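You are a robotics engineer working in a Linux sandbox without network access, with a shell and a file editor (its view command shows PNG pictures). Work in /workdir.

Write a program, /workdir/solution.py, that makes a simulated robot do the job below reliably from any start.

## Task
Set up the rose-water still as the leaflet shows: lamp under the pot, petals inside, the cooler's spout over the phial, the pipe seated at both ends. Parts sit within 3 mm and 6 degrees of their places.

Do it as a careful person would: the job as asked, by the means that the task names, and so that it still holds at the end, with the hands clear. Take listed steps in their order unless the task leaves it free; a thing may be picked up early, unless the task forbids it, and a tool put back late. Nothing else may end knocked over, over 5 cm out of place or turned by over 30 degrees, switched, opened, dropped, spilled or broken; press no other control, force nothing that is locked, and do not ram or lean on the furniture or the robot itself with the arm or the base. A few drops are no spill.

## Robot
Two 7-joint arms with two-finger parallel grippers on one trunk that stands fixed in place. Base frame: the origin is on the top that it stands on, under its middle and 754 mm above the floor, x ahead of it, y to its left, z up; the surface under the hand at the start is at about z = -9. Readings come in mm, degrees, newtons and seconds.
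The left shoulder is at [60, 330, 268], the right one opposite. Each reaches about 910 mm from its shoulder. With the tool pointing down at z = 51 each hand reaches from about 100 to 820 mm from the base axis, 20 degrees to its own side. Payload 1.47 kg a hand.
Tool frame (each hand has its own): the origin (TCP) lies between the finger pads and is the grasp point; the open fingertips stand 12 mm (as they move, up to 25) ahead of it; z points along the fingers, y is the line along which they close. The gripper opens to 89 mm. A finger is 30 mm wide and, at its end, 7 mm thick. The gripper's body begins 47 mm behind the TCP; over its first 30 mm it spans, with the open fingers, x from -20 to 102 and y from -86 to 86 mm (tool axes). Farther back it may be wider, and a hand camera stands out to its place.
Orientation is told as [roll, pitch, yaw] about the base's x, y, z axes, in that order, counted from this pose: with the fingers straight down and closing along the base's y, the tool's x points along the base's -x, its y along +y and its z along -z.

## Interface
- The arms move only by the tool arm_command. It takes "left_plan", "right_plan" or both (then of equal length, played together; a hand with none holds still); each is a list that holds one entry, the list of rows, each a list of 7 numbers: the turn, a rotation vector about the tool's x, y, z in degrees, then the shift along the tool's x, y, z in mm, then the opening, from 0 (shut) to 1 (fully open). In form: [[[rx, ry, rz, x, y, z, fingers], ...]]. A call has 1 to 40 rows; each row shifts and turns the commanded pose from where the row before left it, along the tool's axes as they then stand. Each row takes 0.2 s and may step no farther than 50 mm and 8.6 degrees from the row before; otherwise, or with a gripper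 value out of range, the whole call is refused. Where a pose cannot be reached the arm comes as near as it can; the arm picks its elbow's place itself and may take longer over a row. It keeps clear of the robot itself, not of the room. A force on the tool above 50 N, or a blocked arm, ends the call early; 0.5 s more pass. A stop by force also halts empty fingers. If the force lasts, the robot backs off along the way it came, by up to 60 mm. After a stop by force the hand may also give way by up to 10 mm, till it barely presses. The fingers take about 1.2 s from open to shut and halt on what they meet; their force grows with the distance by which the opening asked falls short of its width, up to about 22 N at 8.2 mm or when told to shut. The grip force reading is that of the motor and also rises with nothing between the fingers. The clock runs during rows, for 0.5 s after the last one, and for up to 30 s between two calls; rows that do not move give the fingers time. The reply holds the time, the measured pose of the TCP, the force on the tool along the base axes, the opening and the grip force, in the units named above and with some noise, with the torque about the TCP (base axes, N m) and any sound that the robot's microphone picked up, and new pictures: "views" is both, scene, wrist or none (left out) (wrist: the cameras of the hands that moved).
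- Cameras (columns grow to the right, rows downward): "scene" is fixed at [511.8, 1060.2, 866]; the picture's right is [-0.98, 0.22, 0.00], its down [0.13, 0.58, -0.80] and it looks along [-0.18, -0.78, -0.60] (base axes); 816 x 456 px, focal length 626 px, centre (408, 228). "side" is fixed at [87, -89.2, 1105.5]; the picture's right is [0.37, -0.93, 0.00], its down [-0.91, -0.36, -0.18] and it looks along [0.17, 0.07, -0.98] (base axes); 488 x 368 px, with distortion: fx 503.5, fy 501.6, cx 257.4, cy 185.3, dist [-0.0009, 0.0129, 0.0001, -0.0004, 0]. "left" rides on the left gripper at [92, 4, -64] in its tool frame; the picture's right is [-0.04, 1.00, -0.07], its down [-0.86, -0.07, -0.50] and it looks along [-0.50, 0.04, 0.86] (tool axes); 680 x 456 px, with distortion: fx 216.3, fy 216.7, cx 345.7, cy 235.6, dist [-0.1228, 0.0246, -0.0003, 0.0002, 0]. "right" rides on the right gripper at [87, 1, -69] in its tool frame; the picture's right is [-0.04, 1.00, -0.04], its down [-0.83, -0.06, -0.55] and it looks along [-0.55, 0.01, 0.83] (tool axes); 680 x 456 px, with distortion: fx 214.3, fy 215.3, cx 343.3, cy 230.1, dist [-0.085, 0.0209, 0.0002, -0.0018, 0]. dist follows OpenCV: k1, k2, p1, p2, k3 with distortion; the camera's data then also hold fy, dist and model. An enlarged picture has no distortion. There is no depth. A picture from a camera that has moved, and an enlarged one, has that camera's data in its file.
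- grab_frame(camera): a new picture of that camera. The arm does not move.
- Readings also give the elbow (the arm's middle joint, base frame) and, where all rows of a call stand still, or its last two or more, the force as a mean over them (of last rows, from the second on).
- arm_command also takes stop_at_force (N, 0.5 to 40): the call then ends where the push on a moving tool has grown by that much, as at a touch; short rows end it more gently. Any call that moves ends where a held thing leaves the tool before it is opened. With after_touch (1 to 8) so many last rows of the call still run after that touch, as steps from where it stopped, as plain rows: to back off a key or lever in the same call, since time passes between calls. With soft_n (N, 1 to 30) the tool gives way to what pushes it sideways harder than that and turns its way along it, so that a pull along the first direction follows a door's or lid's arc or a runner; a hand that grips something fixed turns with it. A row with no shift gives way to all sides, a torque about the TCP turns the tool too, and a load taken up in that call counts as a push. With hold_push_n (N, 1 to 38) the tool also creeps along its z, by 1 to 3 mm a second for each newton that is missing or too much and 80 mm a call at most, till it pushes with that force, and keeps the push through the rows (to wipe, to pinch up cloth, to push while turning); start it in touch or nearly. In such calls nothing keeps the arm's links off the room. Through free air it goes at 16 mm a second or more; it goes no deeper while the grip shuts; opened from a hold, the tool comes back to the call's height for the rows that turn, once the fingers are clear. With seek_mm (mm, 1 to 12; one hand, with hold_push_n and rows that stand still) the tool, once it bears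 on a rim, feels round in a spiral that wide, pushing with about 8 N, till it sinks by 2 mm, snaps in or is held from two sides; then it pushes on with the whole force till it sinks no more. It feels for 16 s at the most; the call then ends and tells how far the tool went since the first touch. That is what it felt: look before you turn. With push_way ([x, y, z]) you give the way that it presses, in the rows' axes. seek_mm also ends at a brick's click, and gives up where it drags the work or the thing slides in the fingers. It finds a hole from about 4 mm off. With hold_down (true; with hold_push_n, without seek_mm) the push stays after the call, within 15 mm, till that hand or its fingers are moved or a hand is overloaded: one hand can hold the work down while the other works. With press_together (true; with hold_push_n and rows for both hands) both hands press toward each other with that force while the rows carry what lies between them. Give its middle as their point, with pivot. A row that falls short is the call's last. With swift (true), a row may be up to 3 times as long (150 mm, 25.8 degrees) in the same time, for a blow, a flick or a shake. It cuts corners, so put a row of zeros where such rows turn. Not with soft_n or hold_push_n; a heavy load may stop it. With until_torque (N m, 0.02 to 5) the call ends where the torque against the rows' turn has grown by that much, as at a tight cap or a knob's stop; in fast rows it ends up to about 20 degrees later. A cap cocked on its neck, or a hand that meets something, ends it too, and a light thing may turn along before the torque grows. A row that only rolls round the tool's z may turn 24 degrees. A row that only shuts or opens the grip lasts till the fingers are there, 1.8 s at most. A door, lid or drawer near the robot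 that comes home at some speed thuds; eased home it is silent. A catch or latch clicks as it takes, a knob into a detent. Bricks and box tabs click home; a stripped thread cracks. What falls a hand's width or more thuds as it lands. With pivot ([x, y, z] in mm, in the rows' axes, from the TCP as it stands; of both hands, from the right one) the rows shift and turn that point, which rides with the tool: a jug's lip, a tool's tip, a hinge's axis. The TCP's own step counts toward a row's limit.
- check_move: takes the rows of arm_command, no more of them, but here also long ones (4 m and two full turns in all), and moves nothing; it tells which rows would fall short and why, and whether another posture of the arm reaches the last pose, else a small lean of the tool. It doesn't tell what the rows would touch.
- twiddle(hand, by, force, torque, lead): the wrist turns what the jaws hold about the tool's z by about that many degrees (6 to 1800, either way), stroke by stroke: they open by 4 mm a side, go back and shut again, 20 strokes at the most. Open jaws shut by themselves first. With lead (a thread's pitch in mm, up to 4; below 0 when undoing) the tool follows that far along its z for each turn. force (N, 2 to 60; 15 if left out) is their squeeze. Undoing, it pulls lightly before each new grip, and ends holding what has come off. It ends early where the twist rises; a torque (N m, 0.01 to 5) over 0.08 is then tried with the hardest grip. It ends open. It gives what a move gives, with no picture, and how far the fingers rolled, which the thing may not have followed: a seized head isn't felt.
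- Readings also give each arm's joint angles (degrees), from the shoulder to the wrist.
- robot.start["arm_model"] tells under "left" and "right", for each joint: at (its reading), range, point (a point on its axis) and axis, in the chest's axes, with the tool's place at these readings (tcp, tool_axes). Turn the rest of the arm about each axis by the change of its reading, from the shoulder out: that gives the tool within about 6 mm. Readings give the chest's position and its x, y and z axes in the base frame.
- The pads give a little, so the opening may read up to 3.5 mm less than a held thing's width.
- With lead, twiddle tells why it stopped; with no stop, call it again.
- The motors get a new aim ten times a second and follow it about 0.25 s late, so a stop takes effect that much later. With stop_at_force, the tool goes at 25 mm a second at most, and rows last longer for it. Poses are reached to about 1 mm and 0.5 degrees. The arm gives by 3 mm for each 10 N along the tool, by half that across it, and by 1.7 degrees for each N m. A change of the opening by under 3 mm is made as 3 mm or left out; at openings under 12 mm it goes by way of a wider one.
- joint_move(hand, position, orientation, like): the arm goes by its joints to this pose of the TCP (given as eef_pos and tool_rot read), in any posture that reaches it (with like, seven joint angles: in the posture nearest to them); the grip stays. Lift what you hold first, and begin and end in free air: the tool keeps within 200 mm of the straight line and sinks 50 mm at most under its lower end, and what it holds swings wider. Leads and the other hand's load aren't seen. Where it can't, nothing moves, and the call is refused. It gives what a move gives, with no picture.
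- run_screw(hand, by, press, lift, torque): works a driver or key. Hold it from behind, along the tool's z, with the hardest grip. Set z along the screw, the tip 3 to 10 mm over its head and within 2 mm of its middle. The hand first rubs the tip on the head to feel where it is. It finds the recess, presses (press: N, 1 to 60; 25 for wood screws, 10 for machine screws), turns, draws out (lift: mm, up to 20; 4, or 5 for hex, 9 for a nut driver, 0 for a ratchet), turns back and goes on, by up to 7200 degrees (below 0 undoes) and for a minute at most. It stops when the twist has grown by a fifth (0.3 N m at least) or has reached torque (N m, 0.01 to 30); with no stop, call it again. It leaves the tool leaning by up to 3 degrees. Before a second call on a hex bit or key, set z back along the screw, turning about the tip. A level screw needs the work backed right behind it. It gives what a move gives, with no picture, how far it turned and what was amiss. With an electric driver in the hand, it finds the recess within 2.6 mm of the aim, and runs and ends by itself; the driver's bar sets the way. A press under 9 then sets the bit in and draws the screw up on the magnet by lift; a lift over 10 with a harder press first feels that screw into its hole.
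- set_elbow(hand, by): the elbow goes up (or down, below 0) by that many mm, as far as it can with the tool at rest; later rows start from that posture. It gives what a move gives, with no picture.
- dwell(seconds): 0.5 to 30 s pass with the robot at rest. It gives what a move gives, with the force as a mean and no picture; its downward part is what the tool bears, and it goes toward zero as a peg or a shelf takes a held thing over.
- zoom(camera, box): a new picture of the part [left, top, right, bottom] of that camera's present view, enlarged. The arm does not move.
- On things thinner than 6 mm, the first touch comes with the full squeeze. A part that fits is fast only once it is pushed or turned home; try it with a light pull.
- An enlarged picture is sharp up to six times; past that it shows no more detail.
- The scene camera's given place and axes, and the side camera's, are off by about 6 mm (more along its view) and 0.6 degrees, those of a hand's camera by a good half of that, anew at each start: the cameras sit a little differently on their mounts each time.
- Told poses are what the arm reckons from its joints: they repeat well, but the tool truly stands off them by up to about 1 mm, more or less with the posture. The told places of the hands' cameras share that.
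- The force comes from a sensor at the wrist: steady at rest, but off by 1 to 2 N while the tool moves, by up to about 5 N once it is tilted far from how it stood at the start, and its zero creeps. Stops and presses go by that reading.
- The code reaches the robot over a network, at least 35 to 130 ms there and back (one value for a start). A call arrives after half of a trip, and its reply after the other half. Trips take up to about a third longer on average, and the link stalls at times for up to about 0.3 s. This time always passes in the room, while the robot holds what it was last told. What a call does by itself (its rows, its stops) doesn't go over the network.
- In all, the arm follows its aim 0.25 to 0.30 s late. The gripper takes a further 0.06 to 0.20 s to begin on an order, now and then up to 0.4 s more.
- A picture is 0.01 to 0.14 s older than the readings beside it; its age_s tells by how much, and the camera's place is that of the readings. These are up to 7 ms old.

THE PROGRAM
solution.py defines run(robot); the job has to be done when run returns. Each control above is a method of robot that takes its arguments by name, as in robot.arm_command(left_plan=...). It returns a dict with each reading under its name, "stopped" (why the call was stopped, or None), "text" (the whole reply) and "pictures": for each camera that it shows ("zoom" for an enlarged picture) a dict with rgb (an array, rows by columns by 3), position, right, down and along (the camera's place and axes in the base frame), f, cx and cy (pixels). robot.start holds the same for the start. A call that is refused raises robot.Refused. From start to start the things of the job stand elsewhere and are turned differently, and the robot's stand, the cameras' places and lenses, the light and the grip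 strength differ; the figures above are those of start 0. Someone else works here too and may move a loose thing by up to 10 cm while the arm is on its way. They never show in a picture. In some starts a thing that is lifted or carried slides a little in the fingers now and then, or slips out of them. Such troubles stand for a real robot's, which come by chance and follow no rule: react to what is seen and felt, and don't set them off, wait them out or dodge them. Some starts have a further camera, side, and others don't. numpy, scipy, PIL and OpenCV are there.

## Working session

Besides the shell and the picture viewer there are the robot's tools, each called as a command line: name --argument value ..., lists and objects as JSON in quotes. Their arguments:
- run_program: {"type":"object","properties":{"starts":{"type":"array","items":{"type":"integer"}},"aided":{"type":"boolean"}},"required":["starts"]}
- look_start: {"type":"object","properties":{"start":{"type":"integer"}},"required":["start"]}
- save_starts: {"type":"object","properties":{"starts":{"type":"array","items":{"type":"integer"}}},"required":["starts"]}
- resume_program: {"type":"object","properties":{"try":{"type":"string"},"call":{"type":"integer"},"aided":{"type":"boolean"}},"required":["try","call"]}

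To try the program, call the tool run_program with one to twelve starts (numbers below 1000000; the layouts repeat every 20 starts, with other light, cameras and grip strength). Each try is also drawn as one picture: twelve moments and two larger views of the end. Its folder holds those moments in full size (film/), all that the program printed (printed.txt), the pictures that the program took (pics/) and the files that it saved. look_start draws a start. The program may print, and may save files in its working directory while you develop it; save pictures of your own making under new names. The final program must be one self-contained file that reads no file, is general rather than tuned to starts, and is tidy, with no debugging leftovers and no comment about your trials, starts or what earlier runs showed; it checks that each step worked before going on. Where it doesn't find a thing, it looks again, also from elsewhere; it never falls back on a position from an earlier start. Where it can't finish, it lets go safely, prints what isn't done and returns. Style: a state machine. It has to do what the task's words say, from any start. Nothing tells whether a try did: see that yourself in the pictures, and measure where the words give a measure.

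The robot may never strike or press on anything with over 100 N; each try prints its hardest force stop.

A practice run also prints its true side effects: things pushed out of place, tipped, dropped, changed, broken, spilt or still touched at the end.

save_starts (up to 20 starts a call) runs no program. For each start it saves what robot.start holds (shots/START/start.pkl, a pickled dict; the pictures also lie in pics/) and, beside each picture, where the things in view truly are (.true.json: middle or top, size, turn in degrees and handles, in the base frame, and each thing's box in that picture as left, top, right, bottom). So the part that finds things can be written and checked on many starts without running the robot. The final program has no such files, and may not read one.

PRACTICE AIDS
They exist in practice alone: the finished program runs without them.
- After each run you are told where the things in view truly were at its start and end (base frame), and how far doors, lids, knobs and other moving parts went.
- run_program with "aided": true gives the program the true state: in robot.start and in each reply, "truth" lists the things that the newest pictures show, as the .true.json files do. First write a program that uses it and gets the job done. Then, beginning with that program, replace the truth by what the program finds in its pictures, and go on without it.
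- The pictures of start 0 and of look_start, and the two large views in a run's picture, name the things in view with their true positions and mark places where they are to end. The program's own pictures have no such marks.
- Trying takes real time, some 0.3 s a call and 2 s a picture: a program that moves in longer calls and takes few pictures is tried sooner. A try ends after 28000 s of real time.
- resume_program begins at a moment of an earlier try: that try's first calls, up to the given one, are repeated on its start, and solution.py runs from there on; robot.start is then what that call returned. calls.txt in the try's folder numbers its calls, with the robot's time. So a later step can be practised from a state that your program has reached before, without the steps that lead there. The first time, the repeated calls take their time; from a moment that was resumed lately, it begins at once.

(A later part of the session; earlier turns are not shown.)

```bash
cd /workdir && cat src/f_arm.py src/g_plan.py
```

```text
# ---------------------------------------------------------------- one arm

class Setback(Exception):
    """A step did not go as it should."""


class Arm:
    """Readings, kinematics, moves and camera of one arm."""

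    def __init__(self, robot, name):
        self.robot, self.name = robot, name
        model = robot.start["arm_model"][name]
        self.shoulder = np.array(model["point"][1]) + robot.start["chest position"]
        self.side = np.sign(self.shoulder[1])
        self.signs = np.resize([-self.side, 1], 7)
        self.limits = np.array(model["range"], float)
        self.note(robot.start)
        self.opening = self.width
        picture = robot.start["pictures"][name]
        self.lens = View(picture, camera_pose(picture), self.tool, self.width)
        self.mount = self.told_mount = self.tool.inv @ self.lens.camera

    def note(self, reply):
        def reading(key):
            return np.array(reply[f"{self.name}_{key}"], float)

        turned = Rotation.from_euler("xyz", reading("tool_rot"), degrees=True).as_matrix()
        self.tool = Pose(turned @ FINGERS_DOWN, reading("eef_pos"))
        self.joints, self.width, self.force = reading("joint angles"), float(reading("width")), reading("force")
        return reply["stopped"]

    def skeleton(self, joints):
        """Elbow, start of the forearm and wrist at these joint angles."""
        q = np.moveaxis(joints * self.signs, -1, 0)
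        upper = rz(q[0]) @ ry(q[1]) @ rz(q[2])
        elbow, fore = self.shoulder + upper @ UPPER_ARM, upper @ ry(q[3])
        return elbow, elbow + fore @ (FOREARM * X), elbow + fore @ FOREARM

    def postures(self, tool):
        """Joint angles that reach a tool pose, solved in closed form for each angle of the last joint."""
        j7 = np.tile(np.arange(-170, 171, 2.0), 2)
        hand = tool.R @ rz(-j7 - 180)
        span = tool(-FLANGE_TO_TCP * Z) - hand @ WRIST - self.shoulder
        upper, fore = norm(UPPER_ARM), norm(FOREARM)
        in_hand = np.einsum("nij,ni->nj", hand, span)
        with np.errstate(invalid="ignore"):
            j4 = np.degrees(np.arccos((dot(span, span) - upper ** 2 - fore ** 2) / (2 * upper * fore))
                            + np.arcsin(UPPER_ARM[0] / upper) - np.arcsin(FOREARM[0] / fore))
            in_forearm = FOREARM + ry(-j4) @ UPPER_ARM
            bend = np.repeat([1, -1], len(j7) // 2) * np.arccos(in_forearm[:, 2] / norm(in_hand[:, ::2]))
        j6 = np.degrees(np.arctan2(-in_hand[:, 0], in_hand[:, 2]) + bend)
        j5 = heading(in_forearm.T) - heading(np.einsum("nij,nj->in", ry(j6), in_hand))
        root = hand @ ry(-j6) @ rz(-j5) @ ry(-j4)
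        j1, j3 = heading(root[:, :, 2].T), wrap(180 - heading(root[:, 2].T))
        j2 = np.degrees(np.arccos(np.clip(root[:, 2, 2], -1, 1)))
        flip = np.abs(j3) > 90
        joints = np.c_[wrap(j1 + 180 * flip), j2 * (1 - 2 * flip), wrap(j3 + 180 * flip), j4, wrap(j5), wrap(j6), j7]
        return (joints * self.signs)[self.leeway(joints).min(-1) > 2]

    def leeway(self, joints):
        return np.minimum(joints - self.limits[:, 0], self.limits[:, 1] - joints)

    def posture(self, tool):
        """The easiest elbow-up posture for a tool pose and its strain, or None and infinity."""
        joints = self.postures(tool)
        elbow, _, wrist = self.skeleton(joints)
        swivel = 90 - angle_between(np.cross(elbow - self.shoulder, wrist - self.shoulder), Z)
        strain = ((swivel / 15) ** 2 + ((joints[:, 2::2] / (60, 70, 130)) ** 2).sum(1)
                  + (np.maximum(0, self.shoulder[2] + 80 - elbow[:, 2]) / 30) ** 2
                  + (np.maximum(0, 12 - self.leeway(joints)) ** 2).sum(1) / 25)
        if not len(joints) or strain.min() > 6:
            return None, np.inf
        return joints[strain.argmin()], strain.min()

    def rows(self, poses, step, opening):
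        rows, here = [], self.tool
        for pose in poses:
            twist, shift = turn_vector(here.R.T @ pose.R), pose.t - here.t
            count = int(max(norm(shift) / step, norm(twist) / max(step / 5, 2))) + 1
            rows += [np.r_[twist / count, shift / count @ here.R @ turn(twist * k / count),
                           np.clip(opening / FULL_OPENING, 0, 1)].tolist() for k in range(count)]
            here = pose
        return rows

    def follow(self, poses, step=35.0, **options):
        """Moves along straight lines through the poses; tells why it was stopped, if it was."""
        rows = self.rows(list(poses) + [poses[-1]], step, self.opening)
        for first in range(0, len(rows), 40):
            stopped = self.note(self.robot.arm_command(**{self.name + "_plan": [rows[first:first + 40]]}, **options))
            if stopped:
                return stopped
        return None

    def can_follow(self, poses):
        rows = self.rows(poses, 400.0, self.opening)
        try:
            return "fall short" not in self.robot.check_move(**{self.name + "_plan": [rows]})["text"]
        except self.robot.Refused:
            return False

    def swing(self, tool):
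        """Goes to a pose by the joints, in its easiest posture; tells whether it got there."""
        joints, _ = self.posture(tool)
        if joints is None:
            return False
        angles = Rotation.from_matrix(tool.R @ FINGERS_DOWN).as_euler("xyz", degrees=True)
        try:
            self.note(self.robot.joint_move(hand=self.name, position=tool.t.tolist(),
                                            orientation=angles.tolist(), like=joints.tolist()))
        except self.robot.Refused:
            return False
        self.note(self.robot.dwell(seconds=0.5))
        return norm(self.tool.t - tool.t) < 5

    def set_opening(self, opening):
        self.opening = opening
        self.follow([self.tool] * 2)

    def look(self, points=None):
        """A picture, enlarged on the given points as far as the camera sees them."""
        size = self.lens.size
        low, high = np.zeros(2), size.astype(float)
        if points is not None:
            local = (self.tool @ self.mount).inv(points)
            slopes = np.clip(local[:, :2] / np.maximum(local[:, 2:], 1.0), -1.6, 1.6)
            pixels = np.clip(self.lens.pixels(np.c_[slopes, np.ones(len(slopes))]), low, high)
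            half = size * np.clip((np.ptp(pixels, axis=0) / size).max() * 0.55 + 0.025, 1 / 12, 0.5)
            middle = np.clip((pixels.min(0) + pixels.max(0)) / 2, half, size - half)
            low, high = middle - half, middle + half
        picture = self.robot.zoom(camera=self.name, box=[round(v) for v in (*low, *high)])["pictures"]["zoom"]
        tool = camera_pose(picture) @ self.told_mount.inv
        return View(picture, tool @ self.mount, tool, self.width)

    def viewpoint(self, target, offset, height):
        """The tool pose at that height whose camera, offset sideways, has the target ahead of the fingers."""
        azimuth = heading(target + offset - self.shoulder)
        slant = np.degrees(np.arctan2(offset @ rz(azimuth) @ X, height + 85 - target[2]))
        R = rz(azimuth + 180) @ ry(15 - slant) @ FINGERS_DOWN
        return Pose(R, (target + offset - R @ self.mount.t) * (1, 1, 0) + height * Z)


# ---------------------------------------------------------------- planning

BOARD_THICKNESS = 8.0
CARRY_HEIGHT = 45.0       # of a load above the table, which clears the holders on the boards
GRASP_GAP, RELEASE_GAP = 8.0, 4.0
LEANS = (0, 10, 18, 26, 35, 45)


def hand_boxes(width):
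    return np.concatenate([gripper_boxes(min(width, FULL_OPENING)), HAND_BOXES])


def way_out(tool):
    """The direction nearest to straight up in which the pads slide off what lies between them."""
    closing = tool.R[:, 1]
    return unit(Z - closing[2] * closing) if abs(closing[2]) < 0.7 else -tool.R[:, 2]


def grasps(thing, lean):
    """Tool poses in the part's axes that clasp one of its grips at that lean, with the width and a cost."""
    kind, up = thing.kind, thing.pose.R[2]
    if kind.name == "pipe":
        turns = [rx(roll) @ rz(spin) for roll in (0, 90, -90) for spin in (0, 180)]
    else:
        turns = rz(heading(up) + np.arange(0, 360, 15))
    for (rank, (height, reach, width)), spun, sign in product(enumerate(kind.grips), turns, {lean, -lean}):
        R = spun @ ry(sign) @ FINGERS_DOWN
        if up @ R[:, 2] > -0.6 or abs(up @ R[:, 1]) > 0.35:
            continue
        across = np.linspace(-10, 10, 9)
        depth = np.full(len(across), 20.0)
        above_floor = thing.pose(height * Z)[2] - thing.points[:, 2].min() - 0.8
        for normal, room in ((R[2], reach), (up @ R, above_floor)):
            corner = PAD_HALF_WIDTH * abs(normal[0]) + across * normal[0] + (width / 2 + PAD_THICKNESS) * abs(normal[1])
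            if normal[2] < -0.3:
                depth = np.minimum(depth, (room - corner) / -normal[2])
        hold = np.minimum(depth, PAD_HALF_WIDTH - np.abs(across))
        best = np.argmax(hold - 0.1 * np.abs(across))
        if hold[best] > 2.5:
            contact = across[best] * X + (tip_reach(width) - depth[best]) * Z
            yield Pose(R, height * Z - R @ contact), width, 2 * rank + (lean / 12) ** 2 + 10 * abs(R[2, 1])


def tool_for(load, goal, near):
    """The tool pose that puts the load at the goal; a part whose spin is free keeps the tool near `near`."""
    if near is None:
        return goal @ load.inv
    R = turn_onto(near @ load.R[:, 2], goal.R[:, 2]) @ near
    return Pose(R, goal.t - R @ load.t)


def facing(tool):
    """The heading of the hand's camera side."""
    return heading(tool.R[:, 0] + np.cross(Z, tool.R[:, 1]))


class Room:
    """What a hand has to keep clear of, and the grasps, placings and routes that do so."""

    def __init__(self, things, arms, table):
        self.table = table
        self.things = np.vstack([thing.points for thing in things] + [table * Z])
        posts = [foot * (1, 1, 0) + 58 * spokes(30) + z * Z
                 for foot in [-10 * X] + [arm.shoulder for arm in arms] for z in (100, 220, 340)]
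        beyond = grid((0, -700), (200, 700), 14)     # the leaflet leans back behind the parts
        for y in np.unique(beyond[:, 1]):
            row = beyond[:, 1] == y
            front = self.things[np.abs(self.things[:, 1] - y) < 120, 0].max(initial=WORK_DEPTH)
            beyond[row] += front * X + (table + 1.4 * beyond[row, :1]) * Z
        self.points = np.vstack([self.things, beyond] + posts)
        self.travel_height = max(table + 250, self.things[:, 2].max() + 85)

    def near(self, tool):
        return self.points[norm((self.points - tool(-60 * Z))[:, :2]) < 220]

    def cost(self, arm, tool, width):
        """How awkward it is to stand at the pose and to leave it; infinite where it cannot be done."""
        up, boxes = way_out(tool), hand_boxes(width)
        joints, strain = arm.posture(tool)
        if joints is None or lowest(HAND_BOXES, tool) < self.table + BOARD_THICKNESS + 8:
            return np.inf
        points = self.near(tool)
        tightness = next((penalty for margin, penalty in ((9, 0), (5, 0.7), (2.5, 2.5), (1, 6))
                          if headroom(boxes, tool, points, margin, up) >= 0), np.inf)
        forearm = np.linspace(*arm.skeleton(joints)[1:], 8)
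        if tightness == np.inf or norm(self.things[::4, None] - forearm).min() < 70:
            return np.inf
        return tightness + max([strain] + [arm.posture(tool.shifted(rise * up))[1] for rise in (45, 90)])

    def placings(self, arm, load, width, goal, any_spin):
        """Costs and tool poses that put a load (its pose in the hand) at the goal, best first."""
        tool = goal @ load.inv
        spins = rz(np.arange(0, 360, 15)) @ tool.R if any_spin else [None]
        tools = [tool_for(load, goal, near) for near in spins]
        rated = [(self.cost(arm, tool, width + 2 * RELEASE_GAP), tool) for tool in tools]
        return sorted((pair for pair in rated if pair[0] < np.inf), key=lambda pair: pair[0])

    def picks(self, arms, thing, goal, any_spin):
        """Arms, grasps and widths by which a thing gets to its goal, best first."""
        found, at_goal = [], {}
        for lean, arm in product(LEANS, arms):
            if sum(cost < (lean / 12) ** 2 + 1 for cost, *_ in found) > 5:
                break
            for grasp, width, cost in grasps(thing, lean):
                tool, opening = thing.pose @ grasp, width + 2 * GRASP_GAP
                cost += self.cost(arm, tool, opening) + (norm(thing.middle - arm.shoulder) / 400) ** 2
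                if cost == np.inf or headroom(hand_boxes(opening), tool, thing.points, 0.2, way_out(tool)) < 0:
                    continue
                key = (arm, width, round(grasp.R[2, 0], 2), round(grasp.t[2]), 0 if any_spin else round(facing(grasp)))
                if key not in at_goal:
                    placings = self.placings(arm, grasp.inv, width, goal, any_spin)
                    at_goal[key] = placings[0][0] if placings else np.inf
                if at_goal[key] < np.inf:
                    found.append((cost + at_goal[key], arm, grasp, width))
        return sorted(found, key=lambda pick: pick[0])

    def routes(self, arm, load, goal):
        """Ways to carry a load round the shoulder to a tool pose, just high enough; the lowest first."""
        start, skin = arm.tool, load.kind.shape.skin
        load_box, boxes = np.array([[skin.min(0), skin.max(0)]]), hand_boxes(arm.width)
        (r0, a0), (r1, a1) = ((norm(d[:2]), heading(d)) for d in (start.t - arm.shoulder, goal.t - arm.shoulder))
        yaw = a1 - a0 + wrap(facing(goal) - a1) - wrap(facing(start) - a0)
        rest = turn_vector((rz(yaw) @ start.R).T @ goal.R)
        count = int(np.clip(max(norm(goal.t - start.t) / 22, abs(yaw) / 10, norm(rest) / 8), 3, 32))
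        found = []
        for bulge in (0, 50, 110, -50):
            shares = np.linspace(0, 1, count)
            radii = r0 + shares * (r1 - r0) + bulge * np.sqrt(np.abs(np.sin(np.pi * shares)))
            level = [Pose(rz(yaw * s) @ start.R @ turn(rest * s), arm.shoulder * (1, 1, 0) + rz(a0 + s * (a1 - a0)) @ X * r)
                     for s, r in zip(shares, radii)]
            need = np.array([-min(headroom(boxes, tool, self.near(tool), 14),
                                  headroom(load_box, tool @ load.pose, self.near(tool), 12),
                                  min(tool(load.points)[:, 2].min(), lowest(boxes, tool)) - self.table - CARRY_HEIGHT)
                             for tool in level])
            need = np.r_[start.t[2], need, goal.t[2]]
            need = np.max([need[:-2], need[1:-1], need[2:]], axis=0)
            heights = np.minimum(np.maximum.accumulate(need), np.maximum.accumulate(need[::-1])[::-1])
            route = [tool.shifted(z * Z) for tool, z in zip(level, heights)] + [goal]
            strain = max(min(arm.posture(tool)[1], 20) for tool in route)
            found.append((heights.mean() + 0.1 * abs(bulge) + 10 * strain, route))
        return [route for _, route in sorted(found, key=lambda pair: pair[0])]
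```

```bash
cd /workdir && cat src/h_job.py dev.py build.sh
```

```text
# ---------------------------------------------------------------- the job

NOMINAL_SCALE = 0.95
GLIMPSED, RECOGNISED = 0.45, 0.6      # least scores from afar and from close by
SEARCH_ORDER = ("stand", "pot", "cooler", "dome", "phial", "basket", "lamp", "pipe")
MOST_SETBACKS = 8                     # for any one part


class State(Enum):
    PREPARE = auto()
    SURVEY = auto()
    CHOOSE = auto()
    LOCATE = auto()
    APPROACH = auto()
    GRASP = auto()
    CARRY = auto()
    SEAT = auto()
    SET_ASIDE = auto()
    CHECK = auto()
    RECOVER = auto()
    FINISH = auto()
    DONE = auto()


def require(condition, problem):
    if not condition:
        raise Setback(problem)


class Job:
    """The state machine: each state is a method that returns the next state or raises a Setback."""

    def __init__(self, robot):
        self.arms = [Arm(robot, "left"), Arm(robot, "right")]
        self.kinds = {kind.name: kind.scaled(NOMINAL_SCALE) for kind in still_kinds()}
        self.things = {}          # where each thing was last seen, unless it is lost or in the hand
        self.table = 0.0
        self.placed = ["stand"]
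        self.setbacks = dict.fromkeys(self.kinds, 0)
        self.parked = set()
        self.name, self.arm = "stand", self.arms[0]
        self.grasp = self.load = None
        self.width, self.direct = 0.0, True

    def run(self):
        state = State.PREPARE
        while state is not State.DONE:
            try:
                state = getattr(self, "do_" + state.name.lower())()
            except Setback as problem:
                print(f"{self.name}: {problem}")
                self.setbacks[self.name] += 1
                state = State.RECOVER if self.setbacks[self.name] <= MOST_SETBACKS else State.FINISH

    # ---- what is known

    @property
    def kind(self):
        return self.kinds[self.name]

    def others(self, name=None):
        return [thing for other, thing in self.things.items() if other != name]

    def room(self, without=None):
        return Room(self.others(without), self.arms, self.table)

    def seat_of(self, name):
        """Where a part belongs, going by the things that it rests on."""
        kind = self.kinds[name]
        carriers = [self.things[carrier] for carrier in kind.rests_on]
        if len(carriers) == 1:
            return carriers[0].pose @ Pose(t=kind.seat - carriers[0].kind.seat)
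        high, low = (c.pose((kind.seat - c.kind.seat) * Z + kind.entry * Z) for c in carriers)
        along = unit(low - high)
        across = unit(np.cross(Z, along))
        return Pose(np.c_[along, across, np.cross(along, across)], (high + low) / 2 - kind.entry * Z)

    def misfit(self, name, seat):
        """How far a part is from a seat, in mm and degrees."""
        thing = self.things[name]
        off = seat.inv @ thing.pose
        middle = thing.kind.shape.skin[:, 2].max() / 2 * Z
        return norm(off(middle) - middle), off.tilt if thing.kind.round else norm(turn_vector(off.R))

    # ---- moving

    def move(self, poses, **options):
        stopped = self.arm.follow(poses, **options)
        require(not stopped, f"the move was stopped: {stopped}")

    def overhead(self, tool):
        """The pose at travelling height above a tool pose, moved in or out if it has to be."""
        top = tool.shifted(max(self.room().travel_height - tool.t[2], 0) * Z)
        out = (top.t - self.arm.shoulder) * (1, 1, 0)
        tops = [top.shifted(unit(out) * np.sign(400 - norm(out)) * shift) for shift in range(0, 121, 20)]
        return next((pose for pose in tops if self.arm.posture(pose)[1] < 4), top)

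    def rise(self):
        tool, top = self.arm.tool, self.overhead(self.arm.tool)
        if top.t[2] > tool.t[2] + 3:
            self.move([tool.shifted(min(70, top.t[2] - tool.t[2]) * way_out(tool)), top])

    def park(self, arm):
        if arm not in self.parked:
            self.arm = arm
            self.rise()
            away = rz(70 * arm.side)
            if arm.swing(Pose(away @ rz(180) @ FINGERS_DOWN, arm.shoulder + 340 * away @ X + 120 * Z)):
                self.parked.add(arm)

    def travel(self, arm, tool):
        """Brings an empty hand over everything to a pose, with the other arm out of the way."""
        for other in self.arms:
            if other is not arm:
                self.park(other)
        self.arm = arm
        self.parked.discard(arm)
        self.rise()
        top = self.overhead(tool)
        if not arm.swing(top):
            return False
        if norm(top.t - tool.t) > 1:
            descent = [tool.shifted(min(50, top.t[2] - tool.t[2]) * Z), tool]
            if not arm.can_follow(descent):
                return False
            self.move(descent)
        return True

    def carry_over(self, tool):
        """Carries the load to just above a tool pose."""
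        routes = (route[:-1] for route in self.room().routes(self.arm, self.load, tool))
        route = next((route for route in routes if self.arm.can_follow(route)), None)
        if route:
            self.move(route, step=30)
        return bool(route)

    def let_go(self):
        self.arm.set_opening(self.arm.width + 2 * RELEASE_GAP + 1)
        self.things[self.name], self.load = Thing(self.kind, self.arm.tool @ self.load.pose), None
        self.move([self.arm.tool.shifted(20 * way_out(self.arm.tool))], step=8)
        self.move([self.arm.tool.shifted(45 * way_out(self.arm.tool))])

    # ---- looking

    def views_of(self, thing, margin=0.0):
        """Views of a thing from two opposite sides, by the arm that reaches there best."""
        room = self.room()
        frame = thing.middle + (thing.points - thing.middle) * (1 + margin / thing.radius)
        options = []
        for arm, side in product(self.arms, rz(np.arange(0, 180, 30)) @ X):
            tools = [arm.viewpoint(thing.middle, way * 140 * side, room.travel_height) for way in (1, -1)]
            along_pipe = abs(side @ thing.pose.R[:, 0]) if thing.kind.name == "pipe" else 0
            options.append((sum(room.cost(arm, tool, FULL_OPENING) + (norm(tool.t - arm.shoulder) / 400) ** 2
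                                for tool in tools) + 4 * along_pipe + (arm is not self.arm), arm, tools))
        for cost, arm, tools in sorted(options, key=lambda option: option[0]):
            views = [arm.look(frame) for tool in tools if cost < np.inf and self.travel(arm, tool)]
            if len(views) == 2:
                return views
        raise Setback(f"no hand gets a view of the {thing.kind.name}")

    def find(self, name, views, area, enough):
        """Searches for a part upright, then leaning, then lying, till it is found well enough."""
        kind, best = self.kinds[name], (None, 0.0)
        floor = self.table + (0 if name == "stand" else 0.7 * BOARD_THICKNESS)
        for stances in ([np.eye(3)], ry([13]) if kind.round else [], kind.lying):
            if len(stances) and best[1] < enough:
                best = max(best, search(kind, stances, views, self.others(name), floor, area), key=lambda b: b[1])
        return best

    def update(self, name, views, spread, reach):
        thing, quality = refine(self.things[name], views, self.others(name), spread, reach, self.load)
        if quality >= RECOGNISED:
            self.things[name] = thing
        return quality >= RECOGNISED

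    def forget_moved(self, view):
        """Forgets the loose things that are in plain view but not where they were."""
        for name, thing in list(self.things.items()):
            if name not in self.placed and unhidden(view, self.others(name))(thing.points[::5]).mean() > 0.8:
                if refine(thing, [view], self.others(name), (3, 3, 3, 4, 4, 4), 8)[1] < GLIMPSED:
                    del self.things[name]

    def look_at_load(self):
        """Checks that the part is still in the hand and measures how it sits there."""
        require(abs(self.arm.width - self.width) < 5, "it is not in the hand as it should be")
        view = self.arm.look(self.arm.tool(self.load.points)).in_hand()
        fits = [refine(self.load, [view], [], (shift, 0.4, shift, 0.6, angle, 1.5), reach)
                for shift, angle, reach in ((1, 1, 4), (4, 7, 14))]
        load, quality = fits[int(fits[1][1] > fits[0][1] + 0.03)]
        require(quality >= GLIMPSED, "cannot see how it sits in the hand")
        self.load = load

    def free_spots(self, view):
        """Upright poses on bare, even places, the handiest first."""
        here = self.arm.tool.t if self.load else self.things[self.name].middle
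        radius = norm(self.kind.shape.skin[:, :2]).max()
        spots = grid((200, -480), (WORK_DEPTH - 40, 480), 15) + (self.table + BOARD_THICKNESS / 2) * Z
        space = cKDTree(self.room(self.name).things[:, :2]).query(spots[:, :2])[0] - radius
        disc = spots[:, None] + np.vstack([r * spokes(24) for r in np.linspace(8, min(radius, 30) + 10, 4)])
        unevenness = sum(np.ptp(c[view.lookup(disc)], axis=1) for c in view.colours[:2])
        cost = (0.5 * norm(spots - here) + 0.6 * norm(spots - self.seat_of(self.name).t)
                - 2 * np.minimum(space, 70) - 0.5 * spots[:, 0] + 500 * unevenness)
        usable = (space > 30) & (unevenness < 0.25) & view.shows(disc.reshape(-1, 3)).reshape(len(spots), -1).all(1)
        return [Pose(t=spots[k]) for k in np.argsort(cost) if usable[k]]

    # ---- states

    def do_prepare(self):
        for arm in self.arms + self.arms:
            self.park(arm)
        for arm in self.arms:
            views = []
            for y, opening in ((60, 30), (200, 60), (340, FULL_OPENING)):
                self.travel(arm, arm.viewpoint(np.array([380, y * arm.side, 0]), 0 * X, 360))
                arm.set_opening(opening)
                views.append(arm.look(arm.tool(pads_shape(arm.width).edges[:, :3])))
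            mount, quality = fit_mount(arm.told_mount, views)
            require(quality >= RECOGNISED, f"the {arm.name} camera does not make out its fingers")
            arm.mount = mount
        return State.SURVEY

    def do_survey(self):
        """Sweeps the table with the hand cameras, more widely each time, till every thing is known."""
        for x, half in ((310, (210, 250)), (400, (300, 330)), (250, (260, 300))):
            views = []
            for arm, y in product(sorted(self.arms, key=lambda arm: arm is not self.arm), (130, 380)):
                middle = np.array([x, y * arm.side, self.table + 30])
                if self.travel(arm, arm.viewpoint(middle, 40 * X, max(360, self.room().travel_height))):
                    views.append(arm.look(middle + grid(np.negative(half), half, 100)))
            for name in SEARCH_ORDER:
                if name not in self.things and (name == "stand" or "stand" in self.things):
                    thing, score = self.find(name, views, WORK_AREA, RECOGNISED)
                    if score >= GLIMPSED:
                        self.things[name] = thing
                        if name == "stand":
                            self.measure_stand()
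            if len(self.things) == len(self.kinds):
                return State.CHOOSE
        raise Setback("cannot find the " + ", ".join(name for name in self.kinds if name not in self.things))

    def measure_stand(self):
        """Finds the stand's exact pose, and with it the table's height and the size of the whole kit."""
        views = self.views_of(self.things["stand"])
        seen = self.things.pop("stand")
        stand = Thing(seen.kind, Pose(rz(heading(seen.pose.R[:, 0])), seen.pose.t))
        x, quality = match(stand, views, [], (3, 3, 5, 0.1, 0.1, 1.5, 0.025), 12)
        require(quality >= RECOGNISED, "cannot measure the stand")
        self.kinds = {name: kind.scaled(1 + x[6]) for name, kind in self.kinds.items()}
        self.things["stand"] = Thing(self.kinds["stand"], nudged(stand, x))
        self.table = self.things["stand"].pose.t[2]

    def do_choose(self):
        waiting = [name for name in self.kinds if name not in self.placed]
        if not waiting:
            return State.FINISH
        self.name = waiting[0]
        return State.LOCATE

    def do_locate(self):
        last = self.things[self.name]
        views = self.views_of(last, margin=25)
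        area = last.middle[:2] + [[-40], [40]]
        thing, score = max(refine(last, views, self.others(self.name), (3, 3, 3, 4, 4, 4), 10),
                           self.find(self.name, views, area, 0.75), key=lambda found: found[1])
        self.things[self.name] = thing
        if score < RECOGNISED:
            del self.things[self.name]
        self.wide_view = self.arm.look()
        self.forget_moved(self.wide_view)
        require(len(self.things) == len(self.kinds), "something is no longer where it was")
        return State.APPROACH

    def do_approach(self):
        """Hovers over a grasp that serves the seat too, or else one that stands the part somewhere handier."""
        thing, room = self.things[self.name], self.room(self.name)
        goals = [self.seat_of(self.name)] + self.free_spots(self.wide_view)[:24:8]
        for goal in goals:
            self.direct = goal is goals[0]
            for _, arm, self.grasp, self.width in room.picks(self.arms, thing, goal, self.kind.round or not self.direct)[:10]:
                tool = thing.pose @ self.grasp
                lift = thing.points[:, 2].max() + 35 - lowest(gripper_boxes(self.width), tool)
                if self.travel(arm, tool.shifted(lift * way_out(tool))) and arm.can_follow([tool]):
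                    self.goal = goal
                    return State.GRASP
        raise Setback("no hand can take it where it is")

    def do_grasp(self):
        arm, planned = self.arm, self.things[self.name].pose @ self.grasp

        def aim():
            view = arm.look(self.things[self.name].points)
            require(self.update(self.name, [view], (2, 2, 1, 1, 1, 1.5), 8), "it has moved")
            return self.things[self.name].pose @ self.grasp

        arm.set_opening(self.width + 2 * GRASP_GAP)
        self.forget_moved(arm.look())
        require(len(self.things) == len(self.kinds), "something is no longer where it was")
        tool = aim()
        require(norm(tool.t - planned.t) < 5, "it has moved")
        arm.follow([tool.shifted(norm(arm.tool.t - tool.t) * way_out(tool)), tool], step=5, stop_at_force=5)
        require(norm(arm.tool.t - tool.t) < 3, "the fingers met something on the way down")
        arm.set_opening(0)
        require(abs(arm.width - self.width) < 5, "the fingers missed it")
        self.load = Thing(self.kind, arm.tool.inv @ self.things.pop(self.name).pose)
        self.move([arm.tool.shifted(25 * Z)], step=6)
        self.look_at_load()
        return State.CARRY if self.direct else State.SET_ASIDE

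    def do_carry(self):
        """Brings the part over its seat, with a look at the seat past the part on the way."""
        arm, seat = self.arm, self.seat_of(self.name)
        for _, tool in self.room().placings(arm, self.load.pose, self.width, seat, self.kind.round)[:8]:
            if any(map(arm.can_follow, self.room().routes(arm, self.load, tool))):
                break
        else:
            return State.SET_ASIDE
        self.seat_views = []
        for offset in (45 * Y, -45 * Y) if self.name == "pipe" else (-65 * X,):
            if self.carry_over(tool.shifted(rz(facing(tool)) @ offset)):
                self.seat_views.append(self.look_at_seat())
        require(self.carry_over(tool), "the hand does not get over the seat")
        return State.SEAT

    def look_at_seat(self):
        points = np.vstack([self.things[name].points for name in self.kind.rests_on])
        return self.arm.look(points[norm(points - self.seat_of(self.name).t) < 115])

    def do_seat(self):
        arm, views = self.arm, self.seat_views + [self.look_at_seat()]
        for name in self.kind.rests_on:
            spread = (1.5, 1.5, 1.5, 0.1, 0.1, 0.5) if name == "stand" else (1.5, 1.5, 1.5, 1, 1, 1)
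            require(self.update(name, views, spread, 6), f"the {name} is not where it was")
        self.look_at_load()
        seat = self.seat_of(self.name)
        tool = tool_for(self.load.pose, seat, arm.tool.R if self.kind.round else None)
        up = seat.R[:, 2]
        mouth = tool.shifted((self.kind.entry + 4) * up)
        if not arm.follow([tool.shifted((arm.tool.t - tool.t) @ up * up), mouth], step=5, stop_at_force=5):
            arm.follow([tool.shifted(-OVERSHOOT[self.name] * up)], step=0.9, stop_at_force=3)
        short = (arm.tool.t - tool.t) @ up
        print("short", short, arm.force)
        if short > 30:
            self.move([mouth.shifted(10 * up)], step=8)
            raise Setback(f"it stopped {short:.0f} mm short of its seat")
        self.let_go()
        return State.CHECK

    def do_set_aside(self):
        arm = self.arm
        placings = self.room().placings(arm, self.load.pose, self.width, self.goal, True)
        tool = next((tool for _, tool in placings[:8] if self.carry_over(tool) and arm.can_follow([tool])), None)
        require(tool, "the hand does not get to a free place")
        self.look_at_load()
        tool = tool_for(self.load.pose, self.goal, arm.tool.R)
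        self.move([tool.shifted(14 * Z)], step=8)
        require(arm.follow([tool.shifted(-9 * Z)], step=1, stop_at_force=3), "it finds no ground there")
        self.let_go()
        return State.LOCATE

    def do_check(self):
        view = self.arm.look(np.vstack([self.things[self.name].points, self.things[self.name].middle + 60 * spokes(8)]))
        require(self.update(self.name, [view], (1.5, 1.5, 1.5, 2, 2, 2), 6), "it is not where it was let go")
        off, angle = self.misfit(self.name, self.seat_of(self.name))
        print(f"{self.name}: {off:.1f} mm and {angle:.1f} degrees off its seat")
        self.placed.append(self.name)
        return State.CHOOSE

    def do_recover(self):
        return State.FINISH

    def do_finish(self):
        for arm in self.arms:
            self.park(arm)
        return State.DONE


OVERSHOOT = dict(lamp=4, phial=4, pot=8, basket=25, dome=6, cooler=4, pipe=8)


def run(robot):
    Job(robot).run()


# ======== development tracing
import pickle as _pk, time as _tm, traceback as _tb
np.set_printoptions(precision=2,suppress=True,linewidth=200)
_L=[]; _n=[0]; _depth=[0]; _F=[]
def _log(*a): _L.append(' '.join(map(str,a)))
_print=print
def print(*a): _log('PRINT',*a); _print(*a)
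def _vd(v): return (dict(rgb=v.rgb,f=v.focal[0],fy=v.focal[1],cx=v.centre[0]+.5,cy=v.centre[1]+.5),(v.camera.R,v.camera.t),(v.tool.R,v.tool.t),v.width)
def _td(t): return t and (t.kind.name,t.pose.R,t.pose.t,float(t.kind.shape.skin[:,2].max()))
_match=match
def match(thing,views,others,spread,reach,load=None,**k):
    x,q=_match(thing,views,others,spread,reach,load,**k)
    if not _depth[0]:
        new=Thing(thing.kind,nudged(thing,x))
        _log(f'  fit#{len(_F)}',thing.kind.name,len(views),f'q {q:.2f}','dx',x[:6],x[6:] if len(x)>7 else '','at',new.pose.t,f'tilt {new.pose.tilt:.1f}','' if thing.kind.round else f'yaw {heading(new.pose.R[:,0]):.1f}')
        _F.append((_td(thing),_td(new),[_vd(v) for v in views],[_td(o) for o in others],_td(load),spread,reach,q))
    return x,q
_search=search
def search(kind,stances,views,others,*a,**k):
    _depth[0]+=1; t=_tm.time()
    try: th,sc=_search(kind,stances,views,others,*a,**k)
    finally: _depth[0]-=1
    _log(f'  search#{len(_F)}',kind.name,len(stances),f'{sc:.2f}',th and (th.middle,round(float(th.pose.tilt),1),round(float(heading(th.pose.R[:,0])))),f'{_tm.time()-t:.1f}s')
    _F.append((_td(Thing(kind,Pose())),_td(th),[_vd(v) for v in views],[_td(o) for o in others],None,a,0,sc))
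    return th,sc
_fm=fit_mount
def fit_mount(m,v):
    r=_fm(m,v); _log('  mount',r[0].t-m.t,turn_vector(r[0].R@m.R.T),round(r[1],2)); return r
_follow=Arm.follow
def _f(s,poses,*a,**k):
    r=_follow(s,poses,*a,**k)
    _log('  follow',s.name[0],len(poses),'->',s.tool.t,f'err {norm(s.tool.t-poses[-1].t):.1f} w {s.width} F',s.force,'j',s.joints.round(),k,r or ''); return r
Arm.follow=_f
_swing=Arm.swing
def _s(s,t):
    r=_swing(s,t); _log('  swing',s.name[0],t.t.round(),'' if r else 'FAILED',s.joints.round()); return r
Arm.swing=_s
_cf=Arm.can_follow
def _c(s,p):
    r=_cf(s,p)
    if not r: _log('  cannot follow',len(p),p[-1].t,_last[0][:300])
    return r
Arm.can_follow=_c
_last=['']; _clock=[0]
class _Spy:
    def __init__(s,r): s._r=r; s.start=r.start; s.Refused=r.Refused
    def __getattr__(s,n):
        def call(**k):
            try: o=getattr(s._r,n)(**k)
            except s.Refused as e: _log('  REFUSED',n,str(e)[:200]); raise
            _last[0]=o.get('text',''); _clock[0]=o.get('clock',_clock[0])
            for key in o:
                if 'sound' in key or 'heard' in key: _log('  SOUND',o[key])
            return o
        return call
for _k in [k for k in vars(Job) if k.startswith('do_')]:
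    def _w(s,_o=getattr(Job,_k),_k=_k):
        _log(f'== {_k[3:].upper()} {s.name} t={_clock[0]} real={_tm.time()-_T0:.0f}'); return _o(s)
    setattr(Job,_k,_w)
_T0=_tm.time()
def run(robot):
    try: Job(_Spy(robot)).run()
    except Exception: _log(_tb.format_exc()); raise
    finally:
        open('log.txt','w').write('\n'.join(_L)+'\n'); _pk.dump(_F,open('fits.pkl','wb'))
#!/bin/bash
cd /workdir; if [ "$1" = final ]; then cat src/*.py > solution.py; else cat src/*.py dev.py $1 > solution.py; fi; python3 -c "import solution" && wc -l solution.py
```

```bash
cd /workdir && ls runs/010_start17 runs/010_start17/film | head -50; cat lib.py; cat w/tplan.py; cat mos.py; ls shots/0 shots/0/pics; cat shots/0/pics/*scene.true.json | head -c 1800
```

```text
runs/010_start17:
calls.txt
film
film.png
fits.pkl
log.txt
pics
printed.txt
solution.py

runs/010_start17/film:
00_0s.png
01_19s.png
02_43s.png
03_68s.png
04_104s.png
05_135s.png
06_161s.png
07_206s.png
08_246s.png
09_293s.png
10_364s.png
11_421s.png
import glob,os,pickle,json,sys,time
for _f in sorted(glob.glob('/workdir/src/*.py')): exec(compile(open(_f).read(),_f,'exec'))
from mos import mosaic
np.set_printoptions(precision=2,suppress=True,linewidth=200)
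NAMES=dict(stand='still stand',lamp='spirit lamp',phial='blue phial',pot='copper still pot',basket='petal basket',dome='onion dome',cooler='coil cooler',pipe='swan-neck pipe')
SH={n:globals()[n+'_shape']() for n in NAMES}
def campose(z): return Pose(np.stack([z['right'],z['down'],z['along']],1),z['position'])
def true_scale(T): return max(T['still stand']['size'])/300
def true_pose(T,n):
    t=T[NAMES[n]]; s=true_scale(T); R=rz(t['yaw']); k=SH[n].skin*s; mid=(k.min(0)+k.max(0))/2
    p=np.array(t['centre'],float)-R@mid
    return Pose(R,p)
def draw(view,shape,pose,im=None,up=1,shown=None,col=None):
    if im is None: im=cv2.resize((255*(view.rgb[...,::-1]/255.)**.75).astype(np.uint8),None,fx=up,fy=up,interpolation=cv2.INTER_CUBIC)
    P,T,w=shape.outline(pose.inv(view.camera.t),500)
    W=pose(P); k=(shown or view.shows)(W)
    for p,ww in zip(view.project(W[k]),w[k]):
        cv2.circle(im,tuple(int(v) for v in ((p+.5)*up-.5)*16),20 if up>1 else 10,col or ((0,255,0) if ww>=.7 else (255,255,0)),-1,cv2.LINE_AA,4)
    return im
def load9(s):
    D,T,M=pickle.load(open(f'runs/009_start{s}/survey.pkl','rb')); V=[]
    for h in M:
        m=Pose(*M[h]); mo=lambda x: Pose(turn(x[3:6])@m.R,m.t+x[:3])
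        W=[(d[0],h,View(d[2],Pose(d[3],d[4])@m,Pose(d[3],d[4]),d[5])) for d in D if d[1]==h]
        x,q=fit([Sighting(v,pads_shape(v.width),lambda x:(mo(x).inv,1),v.frames) for t,_,v in W if t=='fingers'][:2],[3,3,5,.3,.3,.3],18,96)
        for t,_,v in W: v.camera=v.tool@mo(x)
        V+=W; M[h]=(m,x,q)
    return V,T,M
S9=[43,46,54,56,20,33,19,12,15,5,10,17]
def cal9(s,K):
    f=f'w/cal{s}.pkl'
    V,T,M=load9(s)
    if os.path.exists(f): mounts,pose,scale,q=pickle.load(open(f,'rb'))
    else:
        mounts={h:[v.tool.inv@v.camera for t,hh,v in V if hh==h][0] for h in M}
        st,sc=search(K['stand'],[np.eye(3)],[v for t,h,v in V if t=='survey'][1::2],[],-4)
        st=Thing(st.kind,Pose(rz(heading(st.pose.R[:,0])),st.pose.t))
        mounts,pose,scale,q=calibrate(mounts,{h:[v for t,hh,v in V if hh==h and t=='fingers'] for h in M},{h:[v for t,hh,v in V if hh==h and t!='fingers'] for h in M},st)
        pickle.dump((mounts,pose,scale,q),open(f,'wb'))
    for t,h,v in V: v.camera=v.tool@mounts[h]
    return V,T,pose,scale*.955,q
class FakeRobot: pass
def true_world(s):
    from tl import truth,start
    T=truth(s)
    if len([n for n in NAMES if NAMES[n] in T])<8:
        T2=truth(s+20); T={**T2,**T}
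    r=FakeRobot(); r.start=start(s); arms=[Arm(r,h) for h in('left','right')]
    K={k.name:k.scaled(true_scale(T)) for k in still_kinds()}
    return arms,K,{n:Thing(K[n],true_pose(T,n)) for n in NAMES if NAMES[n] in T},T
import sys; sys.path.insert(0,'.')
from lib import *
for s in map(int,sys.argv[1:]):
    arms,K,W,T=true_world(s); st=W['stand'].pose; o=f'{s:2d}'; t0=time.time()
    if s==6: W['phial']=Thing(K['phial'],Pose(rz(-90)@ry(90),(215,-335+31,st.t[2]+19.5)))
    for n in list(K)[1:]:
        goal=st@Pose(t=K[n].seat)
        if n in W:
            room=Room([t for m,t in W.items() if m!=n],arms,st.t[2])
            P=room.picks(arms,W[n],goal,K[n].round)
            if P: c,a,g,w=P[0]; o+=f' |{n} {a.name[0]} c{c:.1f} L{np.degrees(np.arcsin(g.R[2,0])):.0f}'+(f' w{w:.0f}' if len(K[n].grips)>1 else '')
            else: o+=f' |{n} NONE r{min(norm((W[n].middle-a.shoulder)[:2]) for a in arms):.0f}'
        W[n]=Thing(K[n],goal)
    print(o,f'{time.time()-t0:.0f}s')
import cv2,numpy as np,sys
def mosaic(ims,cols,out,size=None,labels=None):
    ims=[cv2.imread(i) if isinstance(i,str) else i for i in ims]
    size=size or (ims[0].shape[1],ims[0].shape[0])
    o=[]
    for k,i in enumerate(ims):
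        s=min(size[0]/i.shape[1],size[1]/i.shape[0])
        j=cv2.resize(i,None,fx=s,fy=s,interpolation=cv2.INTER_AREA if s<1 else cv2.INTER_CUBIC)[:size[1],:size[0]]
        c=np.zeros((size[1],size[0],3),np.uint8); c[:j.shape[0],:j.shape[1]]=j
        if labels: cv2.putText(c,str(labels[k]),(4,16),0,0.55,(0,0,0),3); cv2.putText(c,str(labels[k]),(4,16),0,0.55,(0,255,255),1)
        o.append(c)
    while len(o)%cols: o.append(np.zeros_like(o[0]))
    cv2.imwrite(out,np.vstack([np.hstack(o[i:i+cols]) for i in range(0,len(o),cols)]))
if __name__=='__main__':
    cols=int(sys.argv[1]); w,h=map(int,sys.argv[2].split('x'))
    mosaic(sys.argv[3:],cols,'w/m.png',(w,h),[f.split('/')[-1][:-4] for f in sys.argv[3:]])
shots/0:
pics
start.pkl

shots/0/pics:
000_left.json
000_left.png
000_left.true.json
000_right.json
000_right.png
000_right.true.json
000_scene.json
000_scene.png
000_scene.true.json
000_side.json
000_side.png
000_side.true.json
{"time_s": 0.0, "things": [{"name": "still stand", "centre": [229.0, -32.0, 36.0], "size": [284.0, 129.0, 90.0], "yaw": 23.0, "tilt": 0, "foot_top_z": [-9.0, 81.0], "box": [362, 190, 497, 275]}, {"name": "spirit lamp", "centre": [215.0, 384.0, 13.0], "size": [45.0, 45.0, 37.0], "yaw": -113.0, "tilt": 11, "foot_top_z": [-11.0, 37.0], "box": [482, 360, 509, 387]}, {"name": "blue phial", "centre": [186.0, -383.0, 25.0], "size": [38.0, 38.0, 61.0], "yaw": 62.0, "tilt": 13, "foot_top_z": [-11.0, 61.0], "box": [406, 135, 423, 160]}, {"name": "copper still pot", "centre": [430.0, 298.0, 48.0], "size": [106.0, 103.0, 98.0], "yaw": 5.0, "tilt": 0, "foot_top_z": [-2.0, 97.0], "box": [335, 308, 395, 373]}, {"name": "petal basket", "centre": [299.0, 215.0, 30.0], "size": [47.0, 47.0, 62.0], "yaw": -140.0, "tilt": 0, "foot_top_z": [-2.0, 61.0], "box": [414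, 290, 439, 322]}, {"name": "onion dome", "centre": [373.0, 179.0, 31.0], "size": [56.0, 56.0, 64.0], "yaw": -57.0, "tilt": 0, "foot_top_z": [-2.0, 63.0], "box": [371, 281, 399, 317]}, {"name": "coil cooler", "centre": [283.0, -237.0, 54.0], "size": [90.0, 55.0, 112.0], "yaw": 145.0, "tilt": 0, "foot_top_z": [-2.0, 110.0], "box": [371, 147, 406, 193]}, {"name": "swan-neck pipe", "centre": [421.0, -333.0, 32.0], "size": [137.0, 9.0, 67.0], "yaw": -91.0, "tilt": 0, "foot_top_z": [-2.0, 66.0], "box": [327, 148, 334, 181]}, {"name": "still leaflet", "centre": [618.0, -35.0, 114.0], "size": [391.0, 179.0, 247.0], "yaw": -89.0, "tilt": 0, "foot_top_z": [-9.0, 238.0], "box": [205, 120, 305, 332]}, {"name": "pipe board", "centre": [336.0, -331.0, 8.0], "size": [208.0, 255.0, 34.0], "yaw": -91.0, "tilt": 0, "foot_top_z": [-9.0, 25.0], "box": [311, 148, 419, 202]}, {"name": "pot board", "centre": [357.0, 254.0, -5.0], "size": [203.0, 283.0, 
```

View /workdir/start0/pics/000_scene.png

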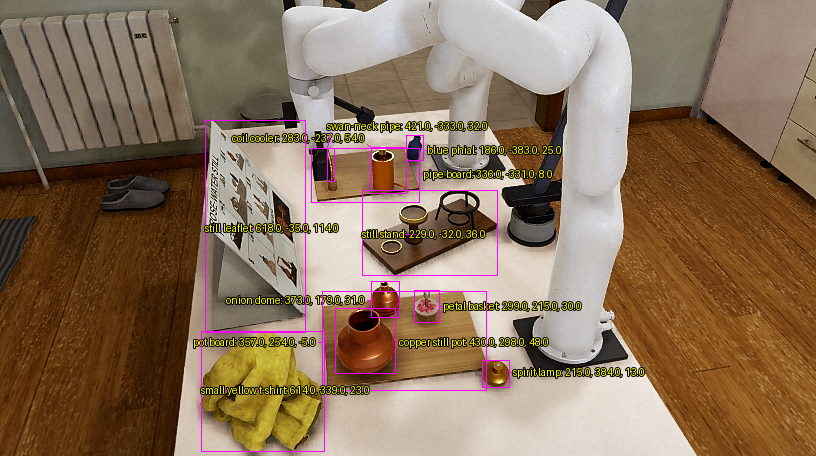

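```bash
cd /workdir && tail -25 runs/010_start9/log.txt | cut -c1-330; grep -A14 "== SEAT phial" runs/010_start17/log.txt | cut -c1-260
```

```text
  swing l [281. 372. 360.]  [-12. -58.   0. 140.   1.  88.  -2.]
  search#0 stand 1 0.86 (array([ 258.27, -180.4 ,   41.86]), 0.0, 6) 7.0s
  swing l [176. 650. 388.]  [-68. -25.  -1. 115.  -0.  90.   0.]
  swing r [ 154. -144.  250.]  [ 61. -57.   2. 155.   1.  82.  -3.]
  swing r [ 243. -316.  250.]  [  4. -69.   0. 160.   0.  84.  -2.]
  fit#1 stand 2 q 0.85 dx [ 0.54 -0.53  1.11 -0.03  0.05 -0.06] [-0.01 -0.05  0.06 -0.22] at [ 258.79 -180.96   -1.93] tilt 0.1 yaw 5.5
  search#2 pot 1 0.79 (array([280.05, 271.7 ,  53.49]), 0.5, 0) 0.8s
  search#3 cooler 1 0.72 (array([ 330.5 , -374.81,   61.57]), 0.6, -114) 5.4s
  search#4 dome 1 0.79 (array([315.75, 141.44,  36.61]), 0.4, 0) 0.4s
  search#5 phial 1 0.72 (array([ 262.12, -564.88,   30.57]), 1.3, 0) 0.2s
  search#6 basket 1 0.77 (array([227.92,  72.02,  37.26]), 0.4, 0) 0.4s
  search#7 lamp 1 0.78 (array([170.69, 134.99,  24.37]), 0.2, 0) 1.0s
  search#8 pipe 1 0.66 (array([ 437.42, -422.41,   34.05]), 4.5, -86) 4.4s
== CHOOSE stand t=76.4 real=76
== LOCATE lamp t=76.4 real=76
  REFUSED joint_move it found no way there; nothing moved
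  swing r [ 57. 116. 248.] FAILED [  4. -69.   0. 160.   0.  84.  -2.]
  swing r [260.   0. 248.]  [ 55. -28.   3. 145.   2.  48.  -3.]
  REFUSED joint_move it found no way there; nothing moved
  swing r [158. 176. 248.] FAILED [ 55. -28.   3. 145.   2.  48.  -3.]
  swing r [165. -38. 248.]  [ 70. -68.   0. 176.   2.  34.  -3.]
PRINT lamp: no hand gets a view of the lamp
== RECOVER lamp t=95.7 real=90
== FINISH lamp t=95.7 real=90
  swing r [ 176. -649.  388.]  [-68. -25.  -1. 115.  -1.  91.   1.]
== SEAT phial t=178.1 real=172
  fit#35 stand 2 q 0.89 dx [-1.3  -0.05 -0.01  0.02  0.06  0.14] [ 0.    0.57  0.19 -0.11] at [255.71 -90.85  -4.98] tilt 0.1 yaw 163.5
  fit#36 phial 1 q 0.91 dx [ 0.03  0.01 -0.03 -0.   -0.06 -0.01]  at [18.61 -0.59 77.26] tilt 170.4 
  fit#37 phial 1 q 0.91 dx [ 0.04  0.01 -0.04 -0.   -0.07 -0.  ]  at [18.61 -0.59 77.26] tilt 170.4 
  follow r 2 -> [145.2 -62.  101.3] err 1.3 w 21.3 F [-0.2 -0.5 -0.5] j [ 17. -31.  52. 157.  37.  57.  24.] {'step': 5, 'stop_at_force': 5} 
  follow r 1 -> [145.8 -61.3  97.1] err 11.2 w 21.3 F [-1.4  0.2 -0.6] j [ 17. -30.  53. 157.  37.  56.  24.] {'step': 0.9, 'stop_at_force': 3} stopped in row 8 (right hand): the force on the tool changed by as much as was asked; the commanded pose now lies on
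PRINT short 7.2191094075444076 [-1.4  0.2 -0.6]
  follow r 2 -> [145.8 -61.3  97.1] err 0.0 w 30.0 F [-1.  -0.1 -0.4] j [ 17. -30.  53. 157.  37.  56.  24.] {} 
  follow r 1 -> [145.8 -61.9 117.2] err 0.8 w 30.0 F [-0.3 -0.3 -0.4] j [ 18. -33.  50. 156.  36.  61.  24.] {'step': 8} 
  follow r 1 -> [145.5 -60.7 162.5] err 0.8 w 30.0 F [-0.2 -0.2 -0.3] j [ 20. -38.  44. 152.  33.  70.  24.] {} 
== CHECK phial t=188.9 real=182
  fit#38 phial 1 q 0.95 dx [-0.02  0.56 -4.76  0.04  0.29  0.01]  at [151.23 -59.5   13.07] tilt 0.1 
PRINT phial: 2.6 mm and 0.1 degrees off its seat
== CHOOSE phial t=188.9 real=183
== LOCATE pot t=188.9 real=183
```

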